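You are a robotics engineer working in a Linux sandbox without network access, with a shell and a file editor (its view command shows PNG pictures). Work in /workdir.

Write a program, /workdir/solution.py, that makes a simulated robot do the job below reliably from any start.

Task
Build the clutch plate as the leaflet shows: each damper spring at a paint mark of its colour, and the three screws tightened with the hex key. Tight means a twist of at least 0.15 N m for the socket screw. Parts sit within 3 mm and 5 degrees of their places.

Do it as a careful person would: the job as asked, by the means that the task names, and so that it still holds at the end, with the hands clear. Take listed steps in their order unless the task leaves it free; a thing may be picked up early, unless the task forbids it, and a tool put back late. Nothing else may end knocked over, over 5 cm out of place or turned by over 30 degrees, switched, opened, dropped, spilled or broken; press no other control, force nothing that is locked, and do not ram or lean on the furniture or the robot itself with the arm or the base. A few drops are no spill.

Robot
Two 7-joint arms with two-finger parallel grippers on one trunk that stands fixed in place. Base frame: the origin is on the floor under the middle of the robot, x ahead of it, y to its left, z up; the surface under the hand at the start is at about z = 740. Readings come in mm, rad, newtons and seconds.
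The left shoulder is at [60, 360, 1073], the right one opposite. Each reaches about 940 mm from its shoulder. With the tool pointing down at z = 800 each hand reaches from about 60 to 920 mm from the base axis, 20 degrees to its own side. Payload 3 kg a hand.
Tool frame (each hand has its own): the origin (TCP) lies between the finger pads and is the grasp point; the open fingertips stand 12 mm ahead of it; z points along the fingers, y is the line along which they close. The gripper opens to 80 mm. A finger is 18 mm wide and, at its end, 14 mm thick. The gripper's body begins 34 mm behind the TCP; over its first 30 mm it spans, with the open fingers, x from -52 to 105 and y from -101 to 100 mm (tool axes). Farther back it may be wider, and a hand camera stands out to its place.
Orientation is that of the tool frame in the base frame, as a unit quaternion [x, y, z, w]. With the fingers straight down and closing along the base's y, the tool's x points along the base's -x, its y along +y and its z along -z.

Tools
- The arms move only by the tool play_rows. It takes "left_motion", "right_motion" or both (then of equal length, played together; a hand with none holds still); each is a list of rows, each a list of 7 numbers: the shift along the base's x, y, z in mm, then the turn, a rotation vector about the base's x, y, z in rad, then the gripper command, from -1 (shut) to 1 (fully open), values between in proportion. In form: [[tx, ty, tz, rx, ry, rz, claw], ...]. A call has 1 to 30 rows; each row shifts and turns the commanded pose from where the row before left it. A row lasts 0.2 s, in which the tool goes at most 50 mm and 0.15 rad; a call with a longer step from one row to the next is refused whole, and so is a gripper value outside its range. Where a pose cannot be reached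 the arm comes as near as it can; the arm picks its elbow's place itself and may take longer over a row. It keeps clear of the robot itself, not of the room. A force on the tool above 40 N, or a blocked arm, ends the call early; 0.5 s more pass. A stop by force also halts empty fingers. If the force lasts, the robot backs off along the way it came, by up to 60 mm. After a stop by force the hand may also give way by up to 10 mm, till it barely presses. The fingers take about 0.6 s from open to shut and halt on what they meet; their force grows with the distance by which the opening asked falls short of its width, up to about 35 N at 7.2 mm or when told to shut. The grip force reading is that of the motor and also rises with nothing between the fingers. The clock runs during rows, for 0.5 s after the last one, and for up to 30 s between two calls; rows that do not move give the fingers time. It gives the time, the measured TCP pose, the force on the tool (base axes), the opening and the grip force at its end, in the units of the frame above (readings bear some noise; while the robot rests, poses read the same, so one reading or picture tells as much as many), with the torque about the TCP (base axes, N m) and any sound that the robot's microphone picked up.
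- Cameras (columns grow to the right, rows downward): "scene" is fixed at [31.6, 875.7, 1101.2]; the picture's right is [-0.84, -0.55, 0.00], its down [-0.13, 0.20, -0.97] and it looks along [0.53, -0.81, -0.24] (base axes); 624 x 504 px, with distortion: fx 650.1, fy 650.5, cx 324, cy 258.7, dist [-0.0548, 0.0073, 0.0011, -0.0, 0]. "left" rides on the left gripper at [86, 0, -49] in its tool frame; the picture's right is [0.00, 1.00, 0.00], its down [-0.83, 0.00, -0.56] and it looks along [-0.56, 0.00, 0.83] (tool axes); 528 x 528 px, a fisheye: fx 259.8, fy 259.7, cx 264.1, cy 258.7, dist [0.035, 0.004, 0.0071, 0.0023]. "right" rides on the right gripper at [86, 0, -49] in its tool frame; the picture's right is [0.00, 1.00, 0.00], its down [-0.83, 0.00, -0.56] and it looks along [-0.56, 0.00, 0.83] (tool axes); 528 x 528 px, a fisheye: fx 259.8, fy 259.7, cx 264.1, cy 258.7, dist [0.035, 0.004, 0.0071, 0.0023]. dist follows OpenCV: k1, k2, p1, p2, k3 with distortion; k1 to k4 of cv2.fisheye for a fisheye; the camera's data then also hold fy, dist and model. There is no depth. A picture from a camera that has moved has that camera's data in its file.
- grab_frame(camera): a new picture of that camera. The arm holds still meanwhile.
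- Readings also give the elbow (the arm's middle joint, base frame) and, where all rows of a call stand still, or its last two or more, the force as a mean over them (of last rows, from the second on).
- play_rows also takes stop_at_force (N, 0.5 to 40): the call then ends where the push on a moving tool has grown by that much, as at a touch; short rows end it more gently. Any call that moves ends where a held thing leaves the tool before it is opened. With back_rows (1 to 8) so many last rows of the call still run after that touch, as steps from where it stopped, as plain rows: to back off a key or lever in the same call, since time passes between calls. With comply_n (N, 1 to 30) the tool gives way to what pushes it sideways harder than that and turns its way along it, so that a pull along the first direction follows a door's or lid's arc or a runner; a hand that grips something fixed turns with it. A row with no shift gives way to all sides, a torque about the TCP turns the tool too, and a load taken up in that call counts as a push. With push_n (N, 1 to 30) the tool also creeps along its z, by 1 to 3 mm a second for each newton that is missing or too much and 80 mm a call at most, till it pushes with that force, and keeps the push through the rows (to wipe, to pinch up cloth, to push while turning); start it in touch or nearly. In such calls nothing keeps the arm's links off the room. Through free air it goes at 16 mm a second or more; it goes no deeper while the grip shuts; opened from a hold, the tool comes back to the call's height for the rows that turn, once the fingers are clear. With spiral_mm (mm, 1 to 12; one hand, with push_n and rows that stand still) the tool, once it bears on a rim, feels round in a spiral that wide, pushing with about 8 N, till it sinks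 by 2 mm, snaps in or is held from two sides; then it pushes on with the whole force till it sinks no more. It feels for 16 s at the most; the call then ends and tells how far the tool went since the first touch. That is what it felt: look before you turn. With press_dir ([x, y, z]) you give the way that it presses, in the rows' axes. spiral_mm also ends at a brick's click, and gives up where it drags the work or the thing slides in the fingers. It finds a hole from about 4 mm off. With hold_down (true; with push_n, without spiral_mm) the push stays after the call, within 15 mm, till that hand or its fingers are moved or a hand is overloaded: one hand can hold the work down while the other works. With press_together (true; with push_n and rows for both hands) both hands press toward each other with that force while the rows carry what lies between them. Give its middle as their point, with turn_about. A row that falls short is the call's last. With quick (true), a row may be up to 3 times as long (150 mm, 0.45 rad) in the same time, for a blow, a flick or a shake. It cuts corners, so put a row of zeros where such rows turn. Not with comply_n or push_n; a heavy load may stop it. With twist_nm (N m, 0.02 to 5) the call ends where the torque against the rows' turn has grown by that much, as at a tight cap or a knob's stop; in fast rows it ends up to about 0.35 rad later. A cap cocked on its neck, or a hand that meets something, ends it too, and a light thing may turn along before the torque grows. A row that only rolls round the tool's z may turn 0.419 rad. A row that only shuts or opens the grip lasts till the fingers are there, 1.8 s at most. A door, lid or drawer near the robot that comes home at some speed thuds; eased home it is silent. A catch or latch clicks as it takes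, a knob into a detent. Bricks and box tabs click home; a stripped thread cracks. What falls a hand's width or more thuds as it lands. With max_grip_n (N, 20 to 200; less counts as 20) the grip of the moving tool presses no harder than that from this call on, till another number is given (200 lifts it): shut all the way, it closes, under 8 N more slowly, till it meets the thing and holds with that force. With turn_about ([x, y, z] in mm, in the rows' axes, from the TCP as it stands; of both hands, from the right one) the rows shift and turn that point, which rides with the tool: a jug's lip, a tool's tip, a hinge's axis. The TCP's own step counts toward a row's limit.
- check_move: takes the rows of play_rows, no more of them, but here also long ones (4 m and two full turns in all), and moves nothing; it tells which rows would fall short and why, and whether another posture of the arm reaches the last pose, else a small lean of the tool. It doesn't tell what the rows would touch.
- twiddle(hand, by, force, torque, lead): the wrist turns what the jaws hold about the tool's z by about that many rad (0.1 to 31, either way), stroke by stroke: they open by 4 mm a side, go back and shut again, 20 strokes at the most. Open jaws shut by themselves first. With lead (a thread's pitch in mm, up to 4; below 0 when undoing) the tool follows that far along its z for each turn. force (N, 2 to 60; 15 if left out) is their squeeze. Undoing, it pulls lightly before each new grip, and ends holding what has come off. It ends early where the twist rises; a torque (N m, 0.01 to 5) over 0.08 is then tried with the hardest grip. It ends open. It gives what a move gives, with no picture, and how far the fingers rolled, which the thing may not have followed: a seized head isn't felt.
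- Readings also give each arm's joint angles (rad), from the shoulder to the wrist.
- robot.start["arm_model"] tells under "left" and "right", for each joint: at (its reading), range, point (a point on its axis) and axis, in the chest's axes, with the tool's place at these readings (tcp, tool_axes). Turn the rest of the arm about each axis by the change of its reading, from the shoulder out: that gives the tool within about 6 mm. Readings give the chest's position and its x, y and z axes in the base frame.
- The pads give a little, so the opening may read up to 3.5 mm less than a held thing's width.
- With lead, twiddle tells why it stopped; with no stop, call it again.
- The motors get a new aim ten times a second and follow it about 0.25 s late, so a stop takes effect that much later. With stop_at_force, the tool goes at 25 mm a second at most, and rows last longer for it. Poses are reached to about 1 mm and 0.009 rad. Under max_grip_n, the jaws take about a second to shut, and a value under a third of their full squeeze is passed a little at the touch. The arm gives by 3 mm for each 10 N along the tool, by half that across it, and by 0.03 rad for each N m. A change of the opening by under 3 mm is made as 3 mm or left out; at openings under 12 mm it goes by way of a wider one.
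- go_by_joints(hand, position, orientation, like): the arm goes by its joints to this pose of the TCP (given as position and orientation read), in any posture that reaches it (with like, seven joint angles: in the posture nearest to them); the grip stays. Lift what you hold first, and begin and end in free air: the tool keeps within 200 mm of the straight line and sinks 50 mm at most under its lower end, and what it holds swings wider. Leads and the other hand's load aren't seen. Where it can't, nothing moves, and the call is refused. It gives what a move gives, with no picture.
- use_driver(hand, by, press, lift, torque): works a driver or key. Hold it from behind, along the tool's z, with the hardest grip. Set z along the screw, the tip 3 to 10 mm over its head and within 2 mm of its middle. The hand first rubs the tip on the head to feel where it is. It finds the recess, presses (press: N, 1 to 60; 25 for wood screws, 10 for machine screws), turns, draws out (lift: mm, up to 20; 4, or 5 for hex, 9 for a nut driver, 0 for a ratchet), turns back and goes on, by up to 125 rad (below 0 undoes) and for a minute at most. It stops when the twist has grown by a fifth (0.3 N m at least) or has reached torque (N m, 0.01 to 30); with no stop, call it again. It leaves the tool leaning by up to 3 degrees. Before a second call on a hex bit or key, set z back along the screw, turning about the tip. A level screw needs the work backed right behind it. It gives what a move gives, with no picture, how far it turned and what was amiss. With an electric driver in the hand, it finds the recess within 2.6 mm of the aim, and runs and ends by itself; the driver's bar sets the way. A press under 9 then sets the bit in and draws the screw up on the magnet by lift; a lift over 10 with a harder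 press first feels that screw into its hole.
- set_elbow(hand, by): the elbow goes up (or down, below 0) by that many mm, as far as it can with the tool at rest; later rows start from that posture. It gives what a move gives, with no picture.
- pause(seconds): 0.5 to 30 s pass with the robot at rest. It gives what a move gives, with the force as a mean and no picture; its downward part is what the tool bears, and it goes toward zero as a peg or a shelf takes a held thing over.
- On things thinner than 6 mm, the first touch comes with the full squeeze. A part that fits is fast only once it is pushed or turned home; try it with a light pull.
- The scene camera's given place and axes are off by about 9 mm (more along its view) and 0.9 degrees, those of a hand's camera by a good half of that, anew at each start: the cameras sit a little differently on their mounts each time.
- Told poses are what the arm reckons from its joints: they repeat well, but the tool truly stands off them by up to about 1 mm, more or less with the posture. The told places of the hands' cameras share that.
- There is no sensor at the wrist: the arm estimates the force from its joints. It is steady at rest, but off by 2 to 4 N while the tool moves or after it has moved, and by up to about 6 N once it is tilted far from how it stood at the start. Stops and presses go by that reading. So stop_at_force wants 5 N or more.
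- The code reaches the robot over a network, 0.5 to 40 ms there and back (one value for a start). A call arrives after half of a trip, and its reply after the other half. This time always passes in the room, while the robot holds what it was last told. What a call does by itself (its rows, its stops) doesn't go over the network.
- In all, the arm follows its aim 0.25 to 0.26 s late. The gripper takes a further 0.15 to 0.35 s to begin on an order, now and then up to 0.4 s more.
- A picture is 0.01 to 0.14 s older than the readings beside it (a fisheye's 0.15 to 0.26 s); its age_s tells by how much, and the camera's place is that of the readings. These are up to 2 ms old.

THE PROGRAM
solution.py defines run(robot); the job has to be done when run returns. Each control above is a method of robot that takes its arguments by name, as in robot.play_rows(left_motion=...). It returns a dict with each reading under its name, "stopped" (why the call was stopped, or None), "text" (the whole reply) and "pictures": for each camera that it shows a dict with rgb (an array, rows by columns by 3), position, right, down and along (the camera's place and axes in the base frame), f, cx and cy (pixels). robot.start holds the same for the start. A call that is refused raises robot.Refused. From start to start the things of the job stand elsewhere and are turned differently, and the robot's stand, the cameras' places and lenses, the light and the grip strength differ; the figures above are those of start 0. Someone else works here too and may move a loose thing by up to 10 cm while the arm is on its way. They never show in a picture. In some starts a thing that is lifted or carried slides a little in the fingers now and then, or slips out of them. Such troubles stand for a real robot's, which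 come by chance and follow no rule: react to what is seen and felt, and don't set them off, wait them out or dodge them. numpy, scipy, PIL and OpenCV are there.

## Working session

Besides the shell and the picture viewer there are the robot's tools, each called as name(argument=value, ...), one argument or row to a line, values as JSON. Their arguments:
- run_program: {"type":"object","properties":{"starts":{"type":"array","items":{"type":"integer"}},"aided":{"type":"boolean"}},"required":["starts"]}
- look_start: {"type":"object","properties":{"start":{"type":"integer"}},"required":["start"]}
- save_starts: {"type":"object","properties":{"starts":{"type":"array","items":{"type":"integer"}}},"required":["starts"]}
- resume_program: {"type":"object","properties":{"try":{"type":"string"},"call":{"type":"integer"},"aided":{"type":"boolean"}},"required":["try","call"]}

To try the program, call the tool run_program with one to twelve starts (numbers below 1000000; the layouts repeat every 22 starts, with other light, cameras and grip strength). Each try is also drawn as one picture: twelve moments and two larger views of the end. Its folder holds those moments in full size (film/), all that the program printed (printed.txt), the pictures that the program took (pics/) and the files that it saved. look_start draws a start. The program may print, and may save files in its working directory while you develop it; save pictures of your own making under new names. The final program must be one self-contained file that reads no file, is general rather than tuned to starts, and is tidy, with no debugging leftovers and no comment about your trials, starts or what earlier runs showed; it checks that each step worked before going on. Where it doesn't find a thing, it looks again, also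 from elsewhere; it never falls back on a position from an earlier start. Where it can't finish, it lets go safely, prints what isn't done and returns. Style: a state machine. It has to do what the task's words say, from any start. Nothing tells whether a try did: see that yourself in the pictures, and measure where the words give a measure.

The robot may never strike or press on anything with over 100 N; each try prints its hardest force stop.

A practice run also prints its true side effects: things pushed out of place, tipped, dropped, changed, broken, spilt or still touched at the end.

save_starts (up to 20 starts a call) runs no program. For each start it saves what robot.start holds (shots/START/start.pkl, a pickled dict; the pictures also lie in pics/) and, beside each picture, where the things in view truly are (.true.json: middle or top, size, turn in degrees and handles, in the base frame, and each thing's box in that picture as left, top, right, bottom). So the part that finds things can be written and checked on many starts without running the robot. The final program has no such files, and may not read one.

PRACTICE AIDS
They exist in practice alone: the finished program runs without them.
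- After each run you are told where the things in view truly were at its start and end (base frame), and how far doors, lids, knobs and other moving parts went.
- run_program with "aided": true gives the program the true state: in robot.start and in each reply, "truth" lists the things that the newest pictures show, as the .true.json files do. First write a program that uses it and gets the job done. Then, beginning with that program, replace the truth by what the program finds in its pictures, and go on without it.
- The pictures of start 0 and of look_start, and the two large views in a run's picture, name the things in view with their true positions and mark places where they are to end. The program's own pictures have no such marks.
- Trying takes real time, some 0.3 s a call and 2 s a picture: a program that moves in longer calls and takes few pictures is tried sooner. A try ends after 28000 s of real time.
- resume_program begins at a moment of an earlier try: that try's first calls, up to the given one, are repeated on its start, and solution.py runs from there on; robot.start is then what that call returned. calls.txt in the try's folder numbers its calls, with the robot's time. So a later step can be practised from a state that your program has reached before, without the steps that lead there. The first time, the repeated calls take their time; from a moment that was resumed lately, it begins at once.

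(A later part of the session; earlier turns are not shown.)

```bash
cd /workdir; sed -n 330,689p src/h_job.py
```

```text
                    return self.tick_off(seat)
        self.take_aim(part)
        return self.pick

    def pick(self):
        arm, grasp = self.arm, self.target
        arm.grip(grasp.hold.opening)
        arm.travel(shifted(grasp.pose, 32 * Z))
        grasp = self.take_aim(measure(self.room, grasp.part, [*self.views, arm.look()]))
        self.close_on(grasp)
        self.doubts, self.vacant = 0, []
        way_out = self.room.way_out(grasp.part)
        if way_out.any():
            arm.lift(3)
            arm.glide(shifted(arm.goal, way_out), 8)
        arm.lift(45 if arm.load.kind is KEY else 30)
        self.check_load(arm.look())
        if arm.load.kind is KEY:
            return self.gauge_key
        self.draw_in()
        return self.place

    def draw_in(self):
        """Bring a load away from the table's edge while it is still low, round what stands in the way."""
        arm, heights, points = self.arm, self.room.heights(6, self.room.loose), self.arm.points()
        gap = self.room.on_board(place_of(arm.goal))[0] - TABLE_EDGE
        for aside in (0, 40, -40, 80, -80) if gap < 70 else ():
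            corners = [shifted(arm.goal, (x, y, 10)) for x, y in ((0, 0), (0, aside), (110 - gap, aside))]
            way = np.vstack([np.linspace(*corners[:2], 8), np.linspace(*corners[1:], 10)])
            if all(self.room.headroom(heights, carry(pose, points)) > 6 and arm.strain(pose) < np.inf for pose in way):
                for corner in corners:
                    arm.glide(corner, 20)
                return

    def close_on(self, grasp):
        arm, (kind, pose, _), hold = self.arm, grasp.part, grasp.hold
        arm.grip(hold.opening)
        if turn_between(grasp.pose, arm.goal) > 0.5:
            arm.travel(shifted(grasp.pose, 32 * Z))
        arm.glide(shifted(grasp.pose, 22 * Z))
        arm.failures.append(grasp.pose)
        if arm.feel(shifted(grasp.pose, -hold.plunge * Z), 9, 5) > 2.5 + hold.plunge:
            raise Trouble(f'the fingers met something on their way to the {kind.name}')
        arm.grip(0)
        if abs(arm.width - hold.width) > hold.give:
            arm.grip(hold.opening)
            raise Trouble(f'the jaws did not close rightly on the {kind.name}')
        arm.failures.pop()
        held = inverse(arm.pose) @ grasp.pose @ inverse(hold.pose)
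        held[1, 3] = inverse(hold.pose)[1, 3]
        if isinstance(kind.shape, Rod):
            held[:3, :3] = hold.pose[:3, :3].T
        arm.load = Part(kind, held, hold)
        self.room.loose = self.room.others(pose)

    def check_load(self, view):
        """See that the part is still in the jaws. Follow a screw or the key if it has turned or slid there."""
        arm, (kind, held, hold) = self.arm, self.arm.load
        if abs(arm.width - hold.width) > hold.give:
            raise Trouble(f'the {kind.name} is no longer rightly in the jaws')
        pose = arm.pose @ held
        if kind is KEY:
            with suppress(Missed):
                pose = arm.pose @ measure_key(view, arm.pose, held)
        elif kind is SCREW and hold.give < 3:
            slide, swing = np.r_[2 * pose[2, :3], 0, 0, 0], (0, 0, 0.6, 0, 10, 0)
            seen, share = fit([view], SCREW.shape, pose, [slide, swing], (10, 6, 3, 2))
            if share > 0.55 and (turn_between(seen, pose) > 0.12 or abs(seen[2, 3] - pose[2, 3]) > 1):
                pose = seen
        arm.load = arm.load._replace(pose=inverse(arm.pose) @ pose)

    # ---- putting a part in

    def place(self):
        arm, kind = self.arm, self.arm.load.kind
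        load = righted(arm.load) if kind is KEY else arm.load
        release = self.release(load)
        if release is NO_CHOICE:
            raise Trouble(f'the {kind.name} cannot be put in as it is held')
        if release.part is None:
            self.set_down(release.pose)
            return self.find
        self.step = release.part
        arm.travel(shifted(release.pose, kind.entry * Z))
        view = arm.look()
        self.check_load(view)
        pose = shifted(release.pose @ load.pose @ inverse(arm.load.pose), self.drift(view))
        height = kind.entry
        for offset in SEARCH:
            arm.glide(shifted(pose, offset + height * Z))
            left = arm.feel(shifted(pose, offset - 0.5 * Z))
            if left < kind.leeway:
                break
            height = left + 6
            arm.lift(6)
        else:
            raise Trouble(f'the {kind.name} does not go in')
        self.let_go(6)
        return self.run_down if kind is SCREW else self.check

    def drift(self, view):
        """How far the disc lies from its known place, as the arm sees it in its present posture."""
        disc, share = fit([view], MARKS, self.arm.disc, [1, 1, 0, 0, 0, 0], (3, 2))
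        return (place_of(disc) - place_of(self.arm.disc)) * (share > 0.25)

    def let_go(self, play):
        arm = self.arm
        self.room.loose.insert(0, Part(arm.load.kind, arm.pose @ arm.load.pose))
        arm.grip(arm.width + play)
        arm.load = None
        arm.lift(30)

    def set_down(self, pose):
        """Put the load down on a free place."""
        arm = self.arm
        self.setbacks += 0.5
        arm.travel(shifted(pose, 12 * Z))
        self.check_load(arm.look())
        arm.feel(shifted(pose, -7 * Z), 6, 2)
        self.let_go(12)

    def pat(self, top, opening):
        """Press lightly with the fingertips on what stands at a point. Returns how much higher than that it is."""
        arm = self.arm
        poses = np.array([hand_pose(top, yaw, pitch) @ frame((9 * np.sign(pitch), 0, -12))
                          for yaw in round_the_clock(12) for pitch in (0, 0.2, -0.2, 0.4, -0.4)])
        options = [Choice(turn_between(poses, arm.goal) + 2 * (slant_of(poses) > 0.1), poses)]
        pose = arm.choose(options, hand_points(opening), self.room.maps()).pose
        if pose is None:
            raise Missed(f'the {arm.side} hand cannot reach the seat')
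        arm.grip(opening)
        arm.travel(shifted(pose, 12 * Z))
        excess = arm.feel(shifted(pose, -6 * Z), 10) - 6
        arm.lift(25)
        return excess

    def check(self):
        """Feel that the part lies flat on its seat, and see that it is there and rightly turned."""
        arm, (kind, seat, _) = self.arm, self.step
        seat = arm.disc @ seat
        self.doubts += 1
        excess = self.pat(place_of(seat) + kind.pat[1] * Z, kind.pat[0]) if kind.pat else 0
        if excess < -2.5:
            self.rule_out(seat)
        view = arm.look_at(place_of(seat), 130, bearing(-arm.goal[:3, 0]))
        shape, slack = STEEL_ON_STEEL.get(kind.name, kind.shape), kind.tolerance / 3
        pose, share = fit([view], shape, seat, slack * np.array([1, 1, 1, 0, 0, 2]), (round(6 * slack), 6, 3, 2))
        miss = length((carry(pose, shape.hull) - carry(seat, shape.hull))[:, :2]).max()
        if abs(excess) > 1.7 or share < 0.15 or miss > kind.tolerance:
            raise Trouble(f'the {kind.name} does not sit rightly')
        return self.tick_off(seat)

    def rule_out(self, seat):
        self.vacant.append(seat)
        self.room.loose = self.room.others(seat)
        raise Trouble(f'there is no {self.step.kind.name} on its seat')

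    def tick_off(self, pose):
        self.room.loose = self.room.others(pose)
        self.room.built.append(Part(self.step.kind, pose))
        self.todo = [step for step in self.todo if step is not self.step]
        return self.next_step

    # ---- the screws

    def run_down(self):
        """Start the screw with the fingers and run it down till it stands a little short of the cover."""
        angles = {side: self.finger_stroke(arm, self.step.pose)[1] for side, arm in self.arms.items()}
        arm = self.use(self.arm.side if angles[self.arm.side] > 2.5 else max(angles, key=angles.get))
        screw = self.gauge_screw(arm.disc @ self.step.pose)
        turns = (carry(screw, HEAD_TOP)[2] - SEATED_HEAD - LEFT_FOR_KEY) / LEAD
        if turns < 0.7:
            self.untightened.append(inverse(arm.disc) @ screw)
            return self.tick_off(screw)
        self.setbacks += 1
        start, stroke = self.finger_stroke(arm, inverse(arm.disc) @ screw)
        if stroke < 1:
            raise Trouble('the screw cannot be run down')
        count = int(np.ceil(2 * np.pi * turns / stroke))
        angle = 2 * np.pi * turns / count
        arm.travel(shifted(start, 20 * Z))
        arm.feel(start, 9, 5)
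        for index in range(count):
            if index:
                arm.turn(-angle, place_of(screw), step=0.4)
            arm.grip(0)
            turned_well = abs(arm.width - 12.2) < 2 and arm.turn(angle, place_of(screw), LEAD, 0.4)
            arm.grip(20)
            if not turned_well:
                raise Trouble('the screw does not turn in the fingers')
        arm.lift(20)
        return self.run_down

    def finger_stroke(self, arm, screw):
        return arm.stroke(hand_pose(place_of(arm.disc @ screw) + 15 * Z), self.room.heights(4))

    def gauge_screw(self, screw):
        """Feel how high a screw stands in its post, and see just where."""
        arm = self.arm
        self.lost_at = place_of(screw)
        excess = self.pat(place_of(screw) + 6 * Z, 0) - 4
        if excess < -9:
            self.rule_out(screw)
        arm.grip(20)
        pose, share = fit([arm.look()], SCREW_HEAD, shifted(screw, excess * Z), SIDEWAYS, (3, 2))
        if share < 0.45 or apart(pose, screw) > 2.5 or excess > 2:
            raise Trouble('the screw does not stand in its post')
        self.lost_at = None
        return pose

    def gauge_key(self):
        """Feel on the disc's facing how deep the key sits in the jaws, and see there where its tip is."""
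        arm = self.arm
        wanted = self.plan_stroke() if self.untightened else arm.goal
        places = carry(arm.disc, FACING_RADIUS * heading(round_the_clock(18)) + (FACING_LEVEL - DISC_LEVEL) * Z)
        poses = np.array([key_on(place, arm.load, yaw) for place in places for yaw in round_the_clock(18)])
        options = [Choice(apart(poses, wanted) / 40 + turn_between(poses, wanted), poses)]
        touch = arm.choose(options, hand_points(24), self.room.maps(margins=[4])).pose
        if touch is None:
            raise Missed('the key does not reach the disc')
        arm.travel(shifted(touch, 22 * Z))
        arm.failures.append(touch)
        arm.glide(shifted(touch, 9 * Z))
        held = arm.load.pose @ frame((10 - arm.feel(shifted(touch, -10 * Z), 5, 2)) * Z)
        held[2, 3] = np.clip(held[2, 3], -2, 10)
        arm.lift(8)
        arm.load = arm.load._replace(pose=measure_key(arm.look(), arm.pose, held))
        arm.failures.pop()
        return self.aim_key if self.untightened else self.place

    def plan_stroke(self):
        """The hand's pose at the beginning of the widest stroke on the next screw."""
        arm = self.arm
        self.socket = carry(arm.disc @ self.untightened[0], HEAD_TOP)
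        start, self.stroke = arm.stroke(key_on(self.socket, arm.load), self.room.heights(4))
        return start

    def aim_key(self):
        """See the screw from right above it, and set the key on it; after misses a little off the middle."""
        arm, start = self.arm, self.plan_stroke()
        arm.travel(shifted(start, 30 * Z))
        screw, share = fit([arm.look()], SCREW_HEAD, arm.disc @ self.untightened[0], SIDEWAYS, (4, 3, 2))
        if share < 0.35:
            raise Missed('the screw does not show')
        self.socket = carry(screw, HEAD_TOP) + SEARCH[self.misses // 2 % 7]
        pose = key_on(self.socket, arm.load, bearing((start @ arm.load.pose)[:3, 0]))
        arm.glide(shifted(pose, 3 * Z))
        arm.feel(shifted(pose, -7.5 * Z), 5, 1.5)
        return self.drive

    def drive(self):
        """One stroke of the key. Lightly pressed, it drops into the hexagon as it begins to turn."""
        arm, width, left, tight = self.arm, self.arm.width, self.stroke, False
        while self.depth() < 4 and left > max(0.4, self.stroke - 3) and not tight:
            tight = self.wind(min(left, 1.25), push_n=3, press_dir=[0, 0, -1])
            left -= 1.25
            if self.depth() < 4 and not tight:
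                arm.feel(shifted(arm.goal, (self.depth() - 6) * Z), 5, 1.5)
        inside = tight or 2.8 < self.depth() < 7
        tight = tight or (inside and self.wind(left))
        sunk = np.clip(self.depth() - SOCKET_DEPTH * inside, -1, 1.5)
        self.untightened[0][2, 3] -= min(sunk, self.socket[2] - SEATED_HEAD)
        arm.turn(-0.12 - max(arm.width - width, 0) / 16, self.socket)
        if inside:
            self.right_key()
        arm.lift(30, 6)
        self.misses = 0 if inside else self.misses + 1
        self.setbacks += 0.3 if inside else 0.5
        if tight:
            self.untightened.pop(0)
            self.setbacks = 0
        return self.gauge_key

    def right_key(self):
        """Undo the key's swing in the jaws by turning the hand round the handle while the socket holds the tip."""
        arm, load = self.arm, righted(self.arm.load)
        if turn_between(load.pose, arm.load.pose) > 0.04:
            arm.slide(arm.goal @ arm.load.pose @ inverse(load.pose))
            arm.load = load

    def depth(self):
        """How far the key's tip lies under the top of the screw."""
        return self.socket[2] - carry(self.arm.pose @ self.arm.load.pose, -KEY_LENGTH * Z)[2]

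    def wind(self, angle, **options):
        """Turn the key in the screw. Tells whether it has come tight, so that the handle pries the jaws apart."""
        arm, axis, pried = self.arm, self.socket, self.arm.width + 0.6
        while angle > 0.1 and arm.width < pried:
            start = arm.pose
            if arm.turn(angle, axis, LEAD, 0.1, twist_nm=TWIST, **options):
                break
            angle -= rotation_of(start @ inverse(arm.pose))[2] % (2 * np.pi) + 0.25
            if arm.width < pried:
                arm.turn(0.25, axis, step=0.05)
        return arm.width >= pried

    # ---- trouble and the end

    def recover(self):
        """Free the hand, put down what it may still hold, and take up the step again."""
        arm = self.arm
        if any(other.disc is None for other in self.arms.values()):
            return self.calibrate if self.room else self.find_disc
        arm.wait(1)
        if arm.load and arm.width < 3:
            self.lost_at = np.r_[place_of(arm.pose)[:2], BOARD_LEVEL]
            arm.load = None
        arm.raise_elbow()
        arm.slide(shifted(arm.goal, 30 * Z), 10)
        if arm.load and arm.load.kind is KEY:
            return self.gauge_key
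        if arm.load:
            self.put_away()
        return self.find

    def give_up(self):
        """Say what is not done, and let go of the load where it does no harm."""
        arm = self.arm
        undone = [step.kind.name for step in self.todo or leaflet([RED_SPRING, YELLOW_SPRING] * 3)]
        print('Not in place:', ', '.join(undone) + '.', 'Screws put in but not tightened:', len(self.untightened))
        for attempt in (self.put_away, self.lower):
            if arm and arm.load:
                with suppress(*self.faults):
                    attempt()

    def put_away(self):
        """Return the key to its stand, or lay another load on a free place."""
        arm, load = self.arm, self.arm.load
        arm.load = load._replace(hold=load.hold._replace(width=arm.width))
        if load.kind is KEY:
            self.place()
        elif (pose := self.put_down(arm.load, beds(load.kind)).pose) is not None:
            self.set_down(pose)
        else:
            raise Trouble(f'there is no free place for the {load.kind.name}')

    def lower(self):
        """Let go of the load on whatever lies under it."""
        arm = self.arm
        arm.feel(shifted(arm.goal, (TABLE_LEVEL - arm.goal[2, 3]) * Z), 6, 20)
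        self.let_go(12)

    def clear_hands(self):
        if self.arm:
            with suppress(*self.faults):
                self.arm.park()


def run(robot):
    job = Job(robot)
    state = job.find_disc
    while state and job.setbacks < PATIENCE:
        try:
            state = state()
        except job.faults:
            job.setbacks += 1
            state = job.recover
    if state:
        job.give_up()
    job.clear_hands()
```

```bash
cd /workdir; cat src/d_parts.py src/e_room.py
```

```text
# ---------------------------------------------------------------- the parts and the leaflet's steps

COVER_LEVEL, FACING_LEVEL, DISC_LEVEL, BOARD_LEVEL, TABLE_LEVEL = 794.8, 780.3, 778.3, 752.3, 740.3
DISC_RADIUS, FACING_RADIUS = 140, 117.5
SPARE_PLACES = [(x, side * y) for x in (-18, 35, 90) for y in (210, 290) for side in (-1, 1)]
KEY_STAND = (-144, -350)
LEAD = 1.25

# rest: height of the origin over what the part lies on. alike: turns that leave the part the same.
# entry: lift from which it is lowered onto its seat. drop: least lift at which it is let go.
# leeway: how early it may touch down on its seat, having slid in the jaws.
# pat: the jaws' opening for a pat on the seated part, and the height of its top there over the origin.
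# tolerance: how far any point of the seated part may lie from its place.
Kind = namedtuple('Kind', 'name shape side rest holds alike entry drop leeway pat tolerance', defaults=[None, 3.2])
# A way to hold a part: the hand's pose in the part's frame, and the jaws before and in the grip, give or take.
# plunge: how much deeper the fingertips go if nothing stops them. A hold that gives over 3 only serves to move the part.
Hold = namedtuple('Hold', 'cost pose opening width give plunge', defaults=[2.5, 0])
Part = namedtuple('Part', 'kind pose hold', defaults=[None])


def spins(count, axis=Z):
    return np.array([frame(turn=angle * axis) for angle in round_the_clock(count)])


def ring(name, shape):
    thickness = shape.thickness
    holds = [Hold(cost + 8 * abs(pitch), hand_pose((gap - thickness) * Z, 0, pitch) @ frame(-12 * Z), 68, 57.1, plunge=1.8)
             for cost, gap in ((0, 0.4), (3, 1.4)) for pitch in (0, 0.1, -0.1, 0.2, -0.2)]
    return Kind(name, shape, 'right', thickness, holds, spins(36), 30, 3, 2.5, (48, 0))


def spring(name, tint):
    """Taken by its ends, a spring lies centred in the jaws. Its sides come next; a jammed one is taken by what sticks up."""
    holds = [Hold(cost + abs(offset) / 2, hand_pose((0, offset, height), np.pi / 2), opening, 34.5)
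             for cost, height, opening in ((0, 15, 48), (4, 16.5, 42)) for offset in (0, -3, 3, -6, 6, -8, 8, -10, 10)]
    holds += [Hold(22, hand_pose(20.3 * Z, np.pi / 2), 42, 34.5, plunge=1.5)]
    holds += [Hold(5 + abs(offset) / 6, hand_pose((offset, 0, 9)), 30, 18.5) for offset in (0, -6, 6)]
    holds += [Hold(7, hand_pose(0 * Z, 0, pitch) @ frame(-10 * Z), 30, 18.5) for pitch in (0.2, -0.2)]
    holds += [Hold(18, hand_pose((offset, 0, 15.5)), 25, 18.5, plunge=3) for offset in (0, -6, 6)]
    holds += [Hold(0, hand_pose(end * X, 0, pitch) @ frame(-10 * Z), 26, 18.5, 4, 2)
              for end in (10, -10, 14, -14) for pitch in (0.25, -0.25, 0.45, -0.45)]
    holds += [Hold(height - 6 + abs(offset) / 4, frame(turn=tilt * Y) @ hand_pose((0, offset, height), np.pi / 2), 46, 36, 4, 4)
              for height in (11, 14) for tilt in (0.2, -0.2, 0.4, -0.4) for offset in (0, -10, 10)]
    rolls = (0, -0.12, 0.12, -0.24, 0.24, -0.4, 0.4, -0.55, 0.55)
    alike = np.vstack([spins(2) @ frame(turn=roll * X) for roll in rolls])
    return Kind(name, Painted(34, 19.4, tint), 'left', 10, holds, alike, 18, 5.5, 2.5, (0, 9.7))


def boss_holds(height, width):
    return [Hold(0, hand_pose(height * Z, yaw), width + 14, width) for yaw in np.arange(4) * np.pi / 6]


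def screw_holds():
    """By the head, at these angles to the screw."""
    return [Hold(cost, frame(6 * X, np.radians(angle - 90) * Y) @ frame((offset, 0, -depth)), 22, 12.2)
            for angle in (0, 10, -10, 20, -20, 32, 45, 56, 63, 69, 74)
            for cost, offset, depth in ((0, 0, 7), (0.3, 0, 9.3), (2, 3, 9.3), (2, -3, 9.3), (3, 5.5, 9.3), (3, -5.5, 9.3))]


def pinches(screw, pitch):
    """Rough holds from above that take a screw anyhow as it lies, good enough to carry it to a free place."""
    hull, head, holds = carry(screw, SCREW.shape.hull), carry(screw, 6 * X), []
    for yaw in round_the_clock(36):
        closing = heading(yaw + np.pi / 2)
        across = (hull - head) @ closing
        tips = np.r_[head[:2], hull[:, 2].min() + 1.8] + closing * (across.min() + across.max()) / 2
        skew = abs(np.sin(2 * (yaw - bearing(screw[:3, 0])))) * length(screw[:2, 0])
        pose = inverse(screw) @ hand_pose(tips, yaw, pitch)
        for offset, step in product((0, 2.5, -2.5, 5, -5, 7, -7, 8.5, -8.5), (0, 1.8)):
            lift = max(0, 9 * abs(pitch) - offset * pitch) + step
            holds.append(Hold(6 + offset ** 2 / 12 + skew + lift, pose @ frame((offset, 0, -12 - lift)), 28, 14, 9.5))
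    return holds


def key_holds():
    """By the handle, at slants at which it does not hide the tip from the camera."""
    slants = [0 * Z, *[slant * way for slant in (0.17, 0.28, 0.38) for way in heading(round_the_clock(8))]]
    return [Hold(4 * length(slant), hand_pose(0 * Z, 0, *slant[:2]), 34, 15.2) for slant in slants if slant[0] < 0.13]


WASHER = ring('friction washer', Ring(3, RED, 0.34))
BLUE_RING = ring('preload ring', Ring(2, BLUE, 0.5))
RED_SPRING, YELLOW_SPRING = spring('red spring', RED), spring('yellow spring', YELLOW)
HUB = Kind('hub', Plate(hub_rims(), 6, STEEL, 3, (21.5, 26)), 'left', 6, boss_holds(17, 43), spins(3), 48, 0, 8.5, (50, 0))
COVER = Kind('cover', Plate(cover_rims(), 2.5, STEEL, 3, (26, 11.5)), 'right', 2.5, boss_holds(13.5, 51.9),
             spins(3), 34, 0, 8.5, (58, 0))
SCREW = Kind('screw', Screw((-9.7, 2, 3.8), *SCREW_HEAD.sections), 'right', 10, screw_holds(), spins(36, X), 11, 0, 3.4)
KEY = Kind('hex key', Key(), 'right', KEY_LENGTH, key_holds(), spins(2), 55, 0, 12, tolerance=14)
KEY_IN_STAND = frame((*KEY_STAND, BOARD_LEVEL + KEY_LENGTH - DISC_LEVEL), np.pi / 2 * Z)


def leaflet(colours):
    """The parts in their order with their seats; colours tells which spring each paint mark asks for."""
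    springs = [Part(kind, frame(WINDOW_RADIUS * heading(angle) + 6 * Z, (angle + np.pi / 2) * Z))
               for kind in (RED_SPRING, YELLOW_SPRING) for angle, mark in zip(SIXTHS, colours) if mark is kind]
    screws = [Part(SCREW, frame(POST_RADIUS * heading(angle) + 22 * Z) @ UPRIGHT) for angle in THIRDS]
    return [Part(WASHER, frame(3 * Z)), Part(HUB, frame(9 * Z)), *springs, Part(WASHER, frame(12 * Z)),
            Part(BLUE_RING, frame(14 * Z)), Part(COVER, frame(16.5 * Z)), *screws, Part(KEY, KEY_IN_STAND)]


def resting(kind, place, turn, level):
    """The pose in which a part, so turned, just touches a surface."""
    return frame((*place[:2], level - carry(turn, kind.shape.hull)[:, 2].min())) @ turn


def stands():
    """Poses of a screw that stands on its tip on the disc's facing."""
    return [(6, resting(SCREW, FACING_RADIUS * heading(angle), UPRIGHT, FACING_LEVEL - DISC_LEVEL))
            for angle in np.radians(np.arange(90, 271, 15))]


def beds(kind):
    """Poses in which a part can be laid on the board. A screw is best left with its head towards the robot."""
    rises = (0, 0.27, 0.6, -0.45, -0.65) if kind is SCREW else (0,)
    return [(14 + abs(yaw) + 5 * abs(rise), resting(kind, place, attitude(np.pi + yaw, rise), BOARD_LEVEL - DISC_LEVEL))
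            for place in SPARE_PLACES for yaw in (0, -0.8, 0.8, -1.6, 1.6) for rise in rises]


# ---------------------------------------------------------------- room to move

BOARD = ((-174, -392), (152, 392))
TABLE_EDGE, WALL = -221, -615
LEAFLET_FOOT = (165, 215)  # the leaflet leans back from somewhere between these lines
PEGS = [(-74, y) for y in (-190, -265, -340)]
CUPS = [(-142, y) for y in (-180, -228, -276)]
FIXTURES = [((0, 0), DISC_RADIUS, DISC_LEVEL), ((0, 0), 15, 824), (KEY_STAND, 11, 785),
            *[(FACING_RADIUS * way[:2], 22.5, FACING_LEVEL) for way in heading(round_the_clock(48))],
            *[(POST_RADIUS * heading(angle)[:2], 7, 791.8) for angle in THIRDS],
            *[(peg, 24, 760.3) for peg in PEGS], *[(peg, 17, 767) for peg in PEGS], *[(cup, 10, 765) for cup in CUPS]]


@lru_cache(maxsize=None)
def hand_points(opening, closing=0):
    """Points that fill the hand, whose jaws may close by so much.

    They come from boxes in the tool frame: (x from, to, y from, to, z from, to, spacing)."""
    gap = opening / 2
    boxes = [(-half, half, *sorted([side * (gap - closing / 2), side * (gap + thick)]), *span, 3)
             for side in (-1, 1) for half, thick, span in ((9, 14, (-8, 12)), (11, 28, (-34, -8)))]
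    boxes += [(-23, 23, -103, 103, -60, -33, 9), (-29, 29, -103, 103, -98, -60, 9), (-33, 33, -105, 105, -150, -98, 11),
              (-54, -28, -27, 27, -92, -50, 9), (28, 80, -9, 9, -108, -68, 9), (76, 116, -16, 16, -92, -52, 9),
              (-46, 46, -46, 46, -260, -105, 13)]
    clouds = []
    for x0, x1, y0, y1, z0, z1, spacing in boxes:
        ticks = [np.linspace(a, b, int((b - a) / step) + 2) for a, b, step in
                 ((x0, x1, spacing), (y0, y1, spacing), (z0, z1, 2 * spacing))]
        clouds.append(np.stack(np.meshgrid(*ticks), -1).reshape(-1, 3))
    return np.vstack(clouds)


def hand_with(load, opening):
    """The hand and its load as points in the tool frame."""
    points = hand_points(round(opening))
    return np.vstack([points, carry(load.pose, load.kind.shape.hull)]) if load else points


class Room:
    """The heights of all that stands on the table, on a grid of 1 mm round the disc."""

    CORNER, SIZE = np.array([-450, -800]), (1000, 1600)

    def __init__(self, disc):
        self.disc = disc
        self.built, self.loose = [Part(KEY, disc @ KEY_IN_STAND)], []
        self.foot = LEAFLET_FOOT[0]

    def at(self, place, level):
        """A place on the board in the base frame."""
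        return np.r_[carry(self.disc, np.r_[place, 0])[:2], level]

    def on_board(self, point):
        """The place on the board of a point in the base frame."""
        return carry(inverse(self.disc), point)[..., :2]

    def holes(self):
        """The poses of a screw that stands in a cup or, not yet turned, in a post."""
        places = [self.at(cup, 763.3) for cup in CUPS] + [self.at(POST_RADIUS * heading(a)[:2], 800.3) for a in THIRDS]
        return [frame(place) @ UPRIGHT for place in places]

    def others(self, pose):
        """The loose parts but for the one at this pose."""
        return [part for part in self.loose if apart(part.pose, pose) > 9]

    def cells(self, points):
        cells = self.on_board(points) - self.CORNER
        return np.clip(cells.round().astype(int), 0, np.array(self.SIZE) - 1)

    def heights(self, margin=0, parts=()):
        """The map with the fixtures, the built and the given parts. A margin widens them and adds the leaflet."""
        heights = np.full(self.SIZE, TABLE_LEVEL, np.float32)
        (x0, y0), (x1, y1) = np.array(BOARD) + [[-margin], [margin]] - self.CORNER
        heights[x0:x1, y0:y1] = BOARD_LEVEL
        xs, ys = (np.arange(size) + corner for size, corner in zip(self.SIZE, self.CORNER))
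        if margin:
            heights[:, np.abs(ys + 15) < 315 + margin] += np.clip(2.4 * (xs - self.foot + margin), 0, 265)[:, None]
        heights[:, ys < WALL + 10 + margin] = 3000
        blocks = [circle(radius, self.at(place, top))[:, :3] for place, radius, top in FIXTURES]
        blocks += [carry(part.pose, block) for part in (*self.built, *parts) for block in part.kind.shape.blocks]
        for block in sorted(blocks, key=lambda block: block[:, 2].max()):
            outline = cv2.convexHull(self.cells(block)[:, ::-1].astype(np.int32))
            cv2.fillConvexPoly(heights, outline, block[:, 2].max())
            cv2.polylines(heights, [outline], True, block[:, 2].max(), max(1, 2 * margin))
        return heights

    def maps(self, parts=(), margins=(8, 4, 2, 1)):
        """Maps with ever smaller margins, each with a cost for the crowding."""
        return [(self.heights(margin, parts), 4 / margin ** 1.5) for margin in margins]

    def under(self, heights, points):
        cells = self.cells(points)
        return heights[cells[..., 0], cells[..., 1]]

    def headroom(self, heights, points):
        return (points[..., 2] - self.under(heights, points)).min(-1)

    def ground(self, point):
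        """The point at the level on which things lie around it."""
        return np.r_[point[:2], np.median(self.under(self.heights(), point + 100 * heading(round_the_clock(24))))]

    def settled(self, part, eye):
        """The part moved along the line of sight to where it rests on what lies under it."""
        heights, pose = self.heights(), part.pose
        for _ in range(2):
            level = np.percentile(self.under(heights, carry(pose, part.kind.shape.hull)), 70)
            pose = along_sight(pose, eye, level + part.kind.rest)
        return Part(part.kind, pose)

    def rests(self, shape, centre, half):
        """The poses in which a flat part may lie in a square: at each place about as low as what is under it allows."""
        leans = np.arange(0.08, np.arctan(46 / shape.radius), 0.08)
        turns = np.array([frame(), *[frame(turn=lean * way) for lean in leans for way in heading(round_the_clock(12))]])
        heights, hulls = self.heights(), shape.underside @ turns[:, :3, :3].transpose(0, 2, 1)
        ticks = np.linspace(-half, half, int(7 * half / shape.radius) + 1)
        for x, y in product(centre[0] + ticks, centre[1] + ticks):
            levels = -self.headroom(heights, hulls + (x, y, 0))
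            for index in np.flatnonzero(levels <= levels.min() + 30 * (1 - turns[levels.argmin(), 2, 2])):
                yield frame((x, y, levels[index])) @ turns[index]

    def surfaces(self, part):
        """The levels on which the lowest point of a part may lie."""
        radius = length(part.kind.shape.hull[:, :2]).max() + 6
        around = np.vstack([place_of(part.pose) + r * heading(round_the_clock(24)) for r in (0, radius / 2, radius)])
        levels, counts = np.unique(self.under(self.heights(), around), return_counts=True)
        return levels[counts > 2]

    def seated(self, part):
        """The part moved onto the surface that it all but touches, if there is one."""
        gaps = self.surfaces(part) - carry(part.pose, part.kind.shape.hull)[:, 2].min()
        gap = min(gaps, key=abs, default=np.inf)
        return Part(part.kind, shifted(part.pose, gap * Z)) if abs(gap) < 2.5 else part

    def way_out(self, part):
        """The shift that draws a part out from under the disc's rim."""
        points = carry(inverse(self.disc) @ part.pose, part.kind.shape.hull)
        depth = DISC_RADIUS + 5 - length(points[points[:, 2] < -9, :2]).min(initial=np.inf)
        return max(depth, 0) * unit((place_of(part.pose) - place_of(self.disc)) * (1, 1, 0))


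def along_sight(pose, eye, level):
    sight = place_of(pose) - eye
    return shifted(pose, sight * (level - pose[2, 3]) / sight[2])
```

```bash
cd /workdir; cat src/b_vision.py src/c_shapes.py
```

```text
# ---------------------------------------------------------------- pictures

class View:
    """A hand camera's fisheye picture with the pose of the camera."""

    def __init__(self, picture, pose, gain=1.0):
        self.lens = picture
        self.rgb = picture['rgb'].astype(np.float32) * np.float32(gain)
        self.pose = pose

    @property
    def eye(self):
        return place_of(self.pose)

    def project(self, points):
        lens, k = self.lens, self.lens['dist']
        x, y, z = np.moveaxis((points - self.eye) @ self.pose[:3, :3], -1, 0)
        across = np.hypot(x, y) + 1e-9
        angle = np.arctan2(across, z)
        scale = angle * np.polyval([*k[::-1], 1], angle ** 2) / across
        return np.stack([lens['cx'] + lens['f'] * scale * x, lens['cy'] + lens['fy'] * scale * y], -1)

    def colours(self, pixels):
        return cv2.remap(self.rgb, pixels.astype(np.float32), None, cv2.INTER_LINEAR)

    def colours_at(self, points):
        return self.colours(self.project(points[None]))[0]

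    def flat(self, plane, half, step):
        """The picture as it falls on a square in a plane: grid points in that plane's frame, and their colours."""
        ticks = np.arange(-int(half / step), int(half / step) + 1) * step
        grid = ticks[:, None, None] * X + ticks[None, :, None] * Y
        return grid, self.colours(self.project(carry(plane, grid)))


def told_pose(picture):
    axes = np.c_[picture['right'], picture['down'], picture['along']]
    return frame(picture['position'], Rotation.from_matrix(axes).as_rotvec())


def hue(colours, tint):
    """How much of the tint a colour has, whatever its brightness."""
    return np.log(colours + 8) @ np.float32(tint)


def rate(strips, blur=1.6):
    return ndimage.gaussian_filter1d(strips, blur, axis=1, order=1, mode='nearest')


def find_edges(view, points, normals, sharpness, reach):
    """Near each outline point, the pixel with the sharpest edge across the outline."""
    pixels = view.project(points)
    ways = unit(view.project(points + 0.1 * normals) - pixels)
    steps = np.arange(-reach - 2, reach + 2.1, 0.5)
    along = np.array([-1, 0, 1])[:, None, None] * (ways @ [[0, 1], [-1, 0]])
    strips = np.mean([view.colours((pixels + side)[:, None] + steps[:, None] * ways[:, None]) for side in along], 0)
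    slope = sharpness(strips)
    peak = (slope / (1 + (steps / (1.5 * reach)) ** 2))[:, 2:-2].argmax(1) + 2
    before, top, after = (slope[np.arange(len(peak)), peak + i] for i in (-1, 0, 1))
    fraction = np.clip(0.5 * (after - before) / np.maximum(2 * top - before - after, 1e-9), -1, 1)
    inside = (np.minimum(pixels, np.array(view.rgb.shape[1::-1]) - pixels) > reach + 3).all(1)
    weights = np.clip(top / 0.015, 0, 1) * inside * (top >= np.maximum(before, after))
    return pixels + (steps[peak] + 0.5 * fraction)[:, None] * ways, ways, weights


def robust_fit(misfit, count, scale):
    """Least squares that gives little weight to outliers."""
    return least_squares(misfit, np.zeros(count), loss='cauchy', f_scale=scale, max_nfev=8).x


def moved(pose, change):
    """The pose shifted (mm) and turned (hundredths of a radian) about its own axes."""
    return pose @ frame(change[:3], change[3:6] / 100)


def fit(views, shape, pose, play, reaches=(6, 3, 2)):
    """Fit a shape's outline to the pictures. Returns the pose and the share of the outline that lies on edges.

    play: how far each of the six freedoms may go, or a row of six for each way in which the shape can move."""
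    play = np.array(play, float)
    spread = play.T if play.ndim > 1 else np.diag(play)[:, play > 0]
    start, change = pose, np.zeros(spread.shape[1])
    for reach in reaches:
        pose = moved(start, spread @ change)
        found = []
        for view in views:
            points, normals = shape.outline(carry(inverse(pose), view.eye))
            edges = find_edges(view, carry(pose, points), normals @ pose[:3, :3].T, shape.sharpness, reach)
            found.append((view, points, *edges))

        def gaps(extra):
            trial = moved(start, spread @ (change + extra))
            return np.concatenate([dot(view.project(carry(trial, points)) - edges, ways)
                                   for view, points, edges, ways, _ in found])

        weights = np.concatenate([item[-1] for item in found])
        change = change + robust_fit(lambda extra: np.r_[weights * gaps(extra), 0.3 * (change + extra)],
                                     len(change), reach / 5)
    return moved(start, spread @ change), np.mean((weights > 0.3) & (np.abs(gaps(0 * change)) < 1.2))


@lru_cache(maxsize=None)
def templates(shape, step):
    """The shape's turns, and for each a picture of its outline's inward normals."""
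    cells = int(length(shape.rims[:, :2]).max() / step) + 2
    yaws = np.arange(0, 2 * np.pi / shape.folds, 2.2 / cells) if shape.folds else [0]
    pictures = np.zeros((len(yaws), 2 * cells + 1, 2 * cells + 1, 2), np.float32)
    for yaw, picture in zip(yaws, pictures):
        rims = turned(shape.rims, yaw)
        np.add.at(picture, tuple((rims[:, :2].T / step).round().astype(int) + cells), -rims[:, 3:5] / len(rims))
    return yaws, pictures


def spot(view, shape, plane, half, step=2.0):
    """Search a square round a plane's origin for a shape. Returns (score, pose) pairs, best first."""
    yaws, pictures = templates(shape, step)
    cells = pictures.shape[1] // 2
    grid, colours = view.flat(plane, half + cells * step, step)
    tone = hue(colours, shape.tint)
    slopes = np.dstack([ndimage.gaussian_filter(tone, 1.2, order=order) for order in ((1, 0), (0, 1))])
    slopes /= length(slopes)[..., None] + shape.contrast
    scores = np.array([cv2.matchTemplate(slopes, picture, cv2.TM_CCORR) for picture in pictures])
    best = scores.max(0)
    peaks = np.argwhere((best == ndimage.maximum_filter(best, int(1.3 * cells))) & (best > shape.least))
    found = [(best[i, j], plane @ frame(grid[i + cells, j + cells], yaws[scores[:, i, j].argmax()] * Z)) for i, j in peaks]
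    return sorted(found, key=lambda item: -item[0])


def dark_spots(view, centre, half, before=None):
    """Search a level square round centre for things of a screw's size, like spot.

    They are darker than what lies round them, or than an earlier view from the same place."""
    grid, colours = view.flat(frame(centre), half + 24, 1.5)
    tone = hue(colours, BRIGHT)
    if before:
        least, ground = 0.25, ndimage.minimum_filter(hue(before.flat(frame(centre), half + 24, 1.5)[1], BRIGHT), 3)
    else:
        least, ground = 0.55, ndimage.percentile_filter(tone, 25, footprint=cv2.circle(np.zeros((25, 25)), (12, 12), 11, 1))
    scores = ndimage.gaussian_filter(np.clip((ground - tone) / 0.25, 0, 1), 3)[16:-16, 16:-16]
    peaks = np.argwhere((scores == ndimage.maximum_filter(scores, 13)) & (scores > least))
    found = [(scores[i, j], frame(centre + grid[i + 16, j + 16]) @ UPRIGHT) for i, j in peaks]
    return sorted(found, key=lambda item: -item[0])


def edge_maps(view, centre, axes, cells, step):
    """How clearly a dark thing's edge shows round centre, for each of 16 ways that the edge may face."""
    ticks = np.arange(-cells, cells + 1) * step
    colours = view.colours(view.project(centre + np.dstack(np.meshgrid(ticks, ticks, indexing='ij')) @ axes.T))
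    tone = colours @ BRIGHT / (ndimage.gaussian_filter(colours.mean(2), 6) + 10)
    tone -= ndimage.gaussian_filter(tone, 2.2 / step)
    slopes = np.array([ndimage.gaussian_filter(tone, 0.8, order=order) / step for order in ((1, 0), (0, 1))])
    across = np.tensordot(heading(round_the_clock(16))[:, :2], slopes, 1)
    return either_way(across / (np.hypot(across, 1.5 * np.roll(across, 4, 0)) + 0.06)) - 0.15


def either_way(slope):
    """An edge counts most if the thing is the darker side."""
    return np.maximum(slope, -0.6 * slope)


def sweep(views, shape, centre, levels, step=0.6):
    """The best pose of a small dark part near centre, of all in which it rests on one of the levels."""
    ticks, margin = np.arange(-9, 9.1, 0.8), int(18 / step)
    feet = np.stack(np.meshgrid(ticks, ticks, levels - centre[2]), -1).reshape(-1, 3)
    cells, sights = margin + int(13 / step), []
    for view in views:
        eye = view.eye - centre
        axes = attitude(bearing(eye), np.arcsin(unit(eye)[2]))[:3, 1:3]
        windows = sliding_window_view(edge_maps(view, centre, axes, cells, step), (2 * margin + 1,) * 2, (1, 2))
        sights.append((eye, axes, windows))
    found = []
    for index, rise in enumerate(np.arcsin(np.linspace(-1, 1, 260))):
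        turn = attitude(2.4 * index, rise)
        places, scores = feet - carry(turn, shape.hull)[:, 2].min() * Z, 0
        for eye, axes, windows in sights:
            points, normals = (item @ turn[:3, :3].T @ axes for item in shape.outline(eye @ turn[:3, :3]))
            facing = (bearing(normals.T) * 8 / np.pi).round().astype(int) % 16
            sums = windows[(facing, *(points.T / step).round().astype(int) + cells - margin)].sum(0)
            shifts = places @ axes / step / (1 - places @ eye / dot(eye, eye))[:, None]
            scores = scores + sums[tuple(np.clip(shifts.T.round().astype(int) + margin, 0, 2 * margin))]
        found.append((scores.max(), frame(centre + places[scores.argmax()]) @ turn))
    return max(found, key=lambda item: item[0])[1]


def calibrate(views, tools, mount, disc):
    """Find the camera's true place on the hand, and the disc, from views of the paint marks."""
    marks = MARK_RADIUS * heading(SIXTHS)
    sightings = []
    for view in views:
        rough = spot(view, WINDOWS, frame(place_of(disc)), 40)
        start = frame(place_of(rough[0][1]), rotation_of(disc)) if rough else disc
        pose, share = fit([view], MARKS, start, [10, 10, 10, 4, 4, 6], (8, 5, 3, 2))
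        if share < 0.45:
            raise Trouble('the paint marks are not in sight')
        sightings.append(view.project(carry(pose, marks)))

    def guess(change):
        return moved(mount, change[:6]), moved(disc, np.r_[change[6:8], 0, 0, 0, change[8]])

    def misfit(change):
        camera, plate = guess(change)
        for view, tool in zip(views, tools):
            view.pose = tool @ camera
        return np.ravel([view.project(carry(plate, marks)) - seen for view, seen in zip(views, sightings)])

    change = least_squares(lambda change: np.r_[misfit(change), 0.02 * change], np.zeros(9)).x
    if misfit(change).std() > 0.9:
        raise Trouble('the views of the disc do not agree')
    return guess(change)


# ---------------------------------------------------------------- the parts' outlines

RED, YELLOW, BLUE, STEEL = (1, -1.3, 0.3), (-0.3, 1.3, -1), (-1, 0, 1), (-1, 0, 1)
ORANGE, BRIGHT = (1.6, -2, 0.4), np.float32([1, 0, -0.6])
UPRIGHT = attitude(0, np.pi / 2)
KEY_LENGTH = 108
SIXTHS = round_the_clock(6) + np.pi / 6
THIRDS = round_the_clock(3) + np.pi / 3
MARK_RADIUS, WINDOW_RADIUS, POST_RADIUS = 85.5, 52.0, 70.0


def turned(outline, angle):
    return carry(frame(turn=angle * Z), np.reshape(outline, (-1, 3))).reshape(-1, 6)


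def circle(radius, centre=(0, 0, 0)):
    """Outline points with their outward normals; a negative radius makes a hole."""
    ways = heading(round_the_clock(int(16 + 1.5 * abs(radius))))
    return np.c_[centre + radius * ways, ways]


def oblong(long, wide):
    rows = [(t * long, side * wide / 2, 0, 0, side, 0) for side in (-1, 1) for t in np.linspace(-0.4, 0.4, 8)]
    rows += [(side * long / 2, t * wide, 0, side, 0, 0) for side in (-1, 1) for t in np.linspace(-0.33, 0.33, 6)]
    return np.array(rows)


def window(angle, radius, wide, long):
    """Outline of an oblong hole that lies across the given heading."""
    rows = turned(oblong(long, wide), np.pi / 2) * [1, 1, 1, -1, -1, -1]
    return turned(rows + [radius, 0, 0, 0, 0, 0], angle)


def paint_mark(angle):
    normals = heading(np.r_[round_the_clock(12) + np.pi / 12, np.repeat([0, np.pi], 5)])
    along = np.r_[np.sign(normals[:12, 1]), np.tile(np.linspace(-0.8, 0.8, 5), 2)]
    return turned(np.c_[MARK_RADIUS * X + 10.3 * along[:, None] * Y + 3.5 * normals, normals], angle)


def hub_rims():
    rim = circle(74)
    notches = [window(angle, 68, 10, 16.5)[np.r_[8:28]] for angle in THIRDS]
    return [rim[np.cos(3 * bearing(rim.T)) > -0.88], *notches, *[window(a, WINDOW_RADIUS, 20.6, 36.6) for a in SIXTHS]]


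def cover_rims():
    holes = [circle(-4.3, POST_RADIUS * heading(angle)) for angle in THIRDS]
    return [circle(80), *holes, *[window(a, WINDOW_RADIUS, 16, 37) for a in SIXTHS]]


class Plate:
    """A flat part with a boss (radius, height) in its middle; the origin lies in its top face."""

    contrast, least, sure = 0.02, 0.34, 0.6
    play = (2, 2, 2, 2, 2, 4)
    leans = [frame(turn=lean * way) for lean in (0.1, 0.22, 0.34) for way in heading(round_the_clock(8))]

    def __init__(self, rims, thickness, tint, folds, boss=(0, 0)):
        self.rims, self.thickness, self.tint, self.folds, self.boss = np.vstack(rims), thickness, tint, folds, boss
        self.blocks = [self.rims[:, :3], circle(boss[0], boss[1] * Z)[:, :3]]
        self.hull = self.rims[:, :3] - thickness * Z
        self.radius = length(self.rims[:, :2]).max()
        self.underside = np.vstack([self.hull, circle(boss[0] or self.radius, -thickness * Z)[:, :3]])

    def sharpness(self, strips):
        change = rate(strips) / (strips.mean((1, 2), keepdims=True) + 10)
        return length(change) if self.tint is None else -change @ unit(np.array(self.tint, float))

    def steadied(self, pose):
        """The pose made level if it nearly is."""
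        return frame(place_of(pose), bearing(pose[:3, 0]) * Z) if pose[2, 2] > 0.995 else pose

    def outline(self, eye):
        """The points of the outline that the eye sees, with their outward normals."""
        points, normals = self.rims[:, :3].copy(), self.rims[:, 3:]
        points[dot(normals, eye - points) > 0, 2] -= self.thickness
        sight = unit(eye - points)
        normals = unit(normals * sight[:, 2:] - Z * dot(normals, sight)[:, None])
        seen = np.ones(len(points), bool)
        for level in np.linspace(0.2, 1, 5) * self.boss[1]:
            crossing = points + sight * ((level - points[:, 2]) / sight[:, 2])[:, None]
            seen &= length(crossing[:, :2]) > self.boss[0] + 1.5
        return points[seen], normals[seen]


class Ring(Plate):
    """One of the flat rings; least is the score that a sighting of it needs."""

    leans = [frame(turn=lean * way) for lean in (0.15, 0.35, 0.6) for way in heading(round_the_clock(8))]

    def __init__(self, thickness, tint, least):
        super().__init__([circle(29.3), circle(-21.8)], thickness, tint, None)
        self.least = least

    def outline(self, eye):
        """The inner wall lies in the shade, so the hole shows by its upper edge."""
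        points, normals = super().outline(eye)
        points[length(points[:, :2]) < 25, 2] = 0
        return points, normals


class Rod:
    """A dark part made of cylinders (from, to, radius) along its x axis."""

    AROUND = np.roll(heading(round_the_clock(28)), 1, axis=1)

    def __init__(self, *sections):
        self.sections = sections
        self.blocks = [np.vstack([x * X + r * self.AROUND for x in ends]) for *ends, r in sections]
        self.hull = np.vstack(self.blocks)
        self.radius = max(radius for *_, radius in sections)

    def sharpness(self, strips):
        tone = strips @ BRIGHT / (strips.mean((1, 2))[:, None] + 10)
        return 1.5 * either_way(rate(tone) - rate(tone, 5))

    def steadied(self, pose):
        """The pose without roll, and at a rise at which the part rests if it is near one."""
        rise = np.arcsin(np.clip(pose[2, 0], -1, 1))
        nearest = min(self.rises, key=lambda other: abs(other - rise))
        return frame(place_of(pose)) @ attitude(bearing(pose[:3, 0]), nearest if abs(nearest - rise) < self.slack else rise)

    def rim(self, x, radius, eye, outward):
        """A circle round the axis: its points, and their normals across the line of sight, on the outward side."""
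        points = x * X + radius * self.AROUND
        normals = unit(np.cross(np.cross(X, self.AROUND), eye - points))
        return np.c_[points, normals * np.sign(dot(normals, outward))[:, None]]

    def outline(self, eye):
        rows = []
        for start, end, radius in self.sections:
            for x, outward in ((start, -1), (end, 1)):
                on_edge = (self.AROUND @ eye > radius) != (outward * (eye[0] - x) > 0)
                rows.append(self.rim(x, radius, eye, self.AROUND + outward * X)[on_edge])
            swing = np.arccos(min(1, radius / length(eye[1:])))
            for way in np.roll(heading(bearing(eye[1:]) + np.array([-swing, swing])), 1, axis=1):
                rows.append(np.r_[radius * way, way] + np.outer(np.arange(start + 1.5, end - 1, 1.5), np.eye(6)[0]))
        points, normals = np.hsplit(np.vstack(rows), 2)
        probes = points + 0.8 * normals
        sight = eye - probes
        seen = np.ones(len(points), bool)
        for start, end, radius in self.sections:
            span = np.sort((np.array([[start], [end]]) - probes[:, 0]) / (sight[:, 0] + 1e-9), axis=0)
            nearest = np.clip(-dot(probes[:, 1:], sight[:, 1:]) / dot(sight[:, 1:], sight[:, 1:]), *span)
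            seen &= length(probes[:, 1:] + nearest[:, None] * sight[:, 1:]) > radius
        return points[seen], normals[seen]


class Screw(Rod):
    """A socket screw, or its head alone; the x axis points from the tip to the head."""

    sure, play = 0.5, (2, 2, 2, 0, 15, 15)
    rises, slack = (np.pi / 2, -np.pi / 2, 0.02, 0.27), 0.1

    def outline(self, eye):
        """The outline with the socket and the neck, where they show."""
        rows, way = [np.hstack(super().outline(eye))], unit(eye)
        if way[0] > 0.4:
            rows.append(self.rim(10, 3.2, eye, self.AROUND)[::2])
        if way[0] < 0.7:
            rows.append(self.rim(2, 6.5, eye, X)[self.AROUND @ unit(way - way[0] * X) > (0.75 if way[0] > 0 else 0.3)])
        return np.hsplit(np.vstack(rows), 2)


class Painted(Rod):
    """A cylinder of a strong colour."""

    contrast, least, sure, folds = 0.06, 0.56, 0.7, 2
    play = (3, 3, 3, 0, 10, 10)
    rises, slack = (0,), 0.06
    leans = [attitude(0, rise) for rise in (0.35, -0.35)]

    def __init__(self, long, wide, tint):
        super().__init__((-long / 2, long / 2, wide / 2))
        self.rims, self.tint = oblong(long, wide), tint

    def sharpness(self, strips):
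        return -0.3 * rate(np.clip((hue(strips, self.tint) - 0.25) / 0.35, 0, 1))


class Key(Painted):
    """The hex key by its handle; the shaft hangs from the handle's middle."""

    def __init__(self):
        super().__init__(80, 16, ORANGE)
        self.hull = np.vstack([self.hull, carry(UPRIGHT, KEY_SHAFT.hull[::7])])


class Shaft(Rod):
    """The key's shaft, of which the hand's camera sees the lower end; the tip counts threefold."""

    sure, play = 0.7, (0, 0, 0, 0, 3, 3)
    leans = [frame(turn=0.06 * ring * np.roll(way, 1)) for ring in range(1, 6) for way in heading(round_the_clock(6 * ring))]

    def outline(self, eye):
        points, normals = super().outline(eye)
        counts = (points[:, 0] < 36 - KEY_LENGTH) + 2 * (points[:, 0] < 1.5 - KEY_LENGTH)
        return points.repeat(counts, 0), normals.repeat(counts, 0)


KEY_SHAFT, KEY_HANDLE = Shaft((0.7 - KEY_LENGTH, -8, 2.85)), Painted(76, 16, ORANGE)
SCREW_HEAD = Screw((2, 9.8, 6.4))
STEEL_ON_STEEL = {'hub': Plate(hub_rims(), 0, None, 3, (21.5, 26)), 'cover': Plate(cover_rims(), 0, None, 3, (26, 20))}
MARKS = Plate([paint_mark(a) for a in SIXTHS], 0, (1, 0, -1), 6, (15, 46))
WINDOWS = Plate([window(a, WINDOW_RADIUS, 16, 36.6) for a in SIXTHS], 0, (1, 0, -1), 6, (15, 46))
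```

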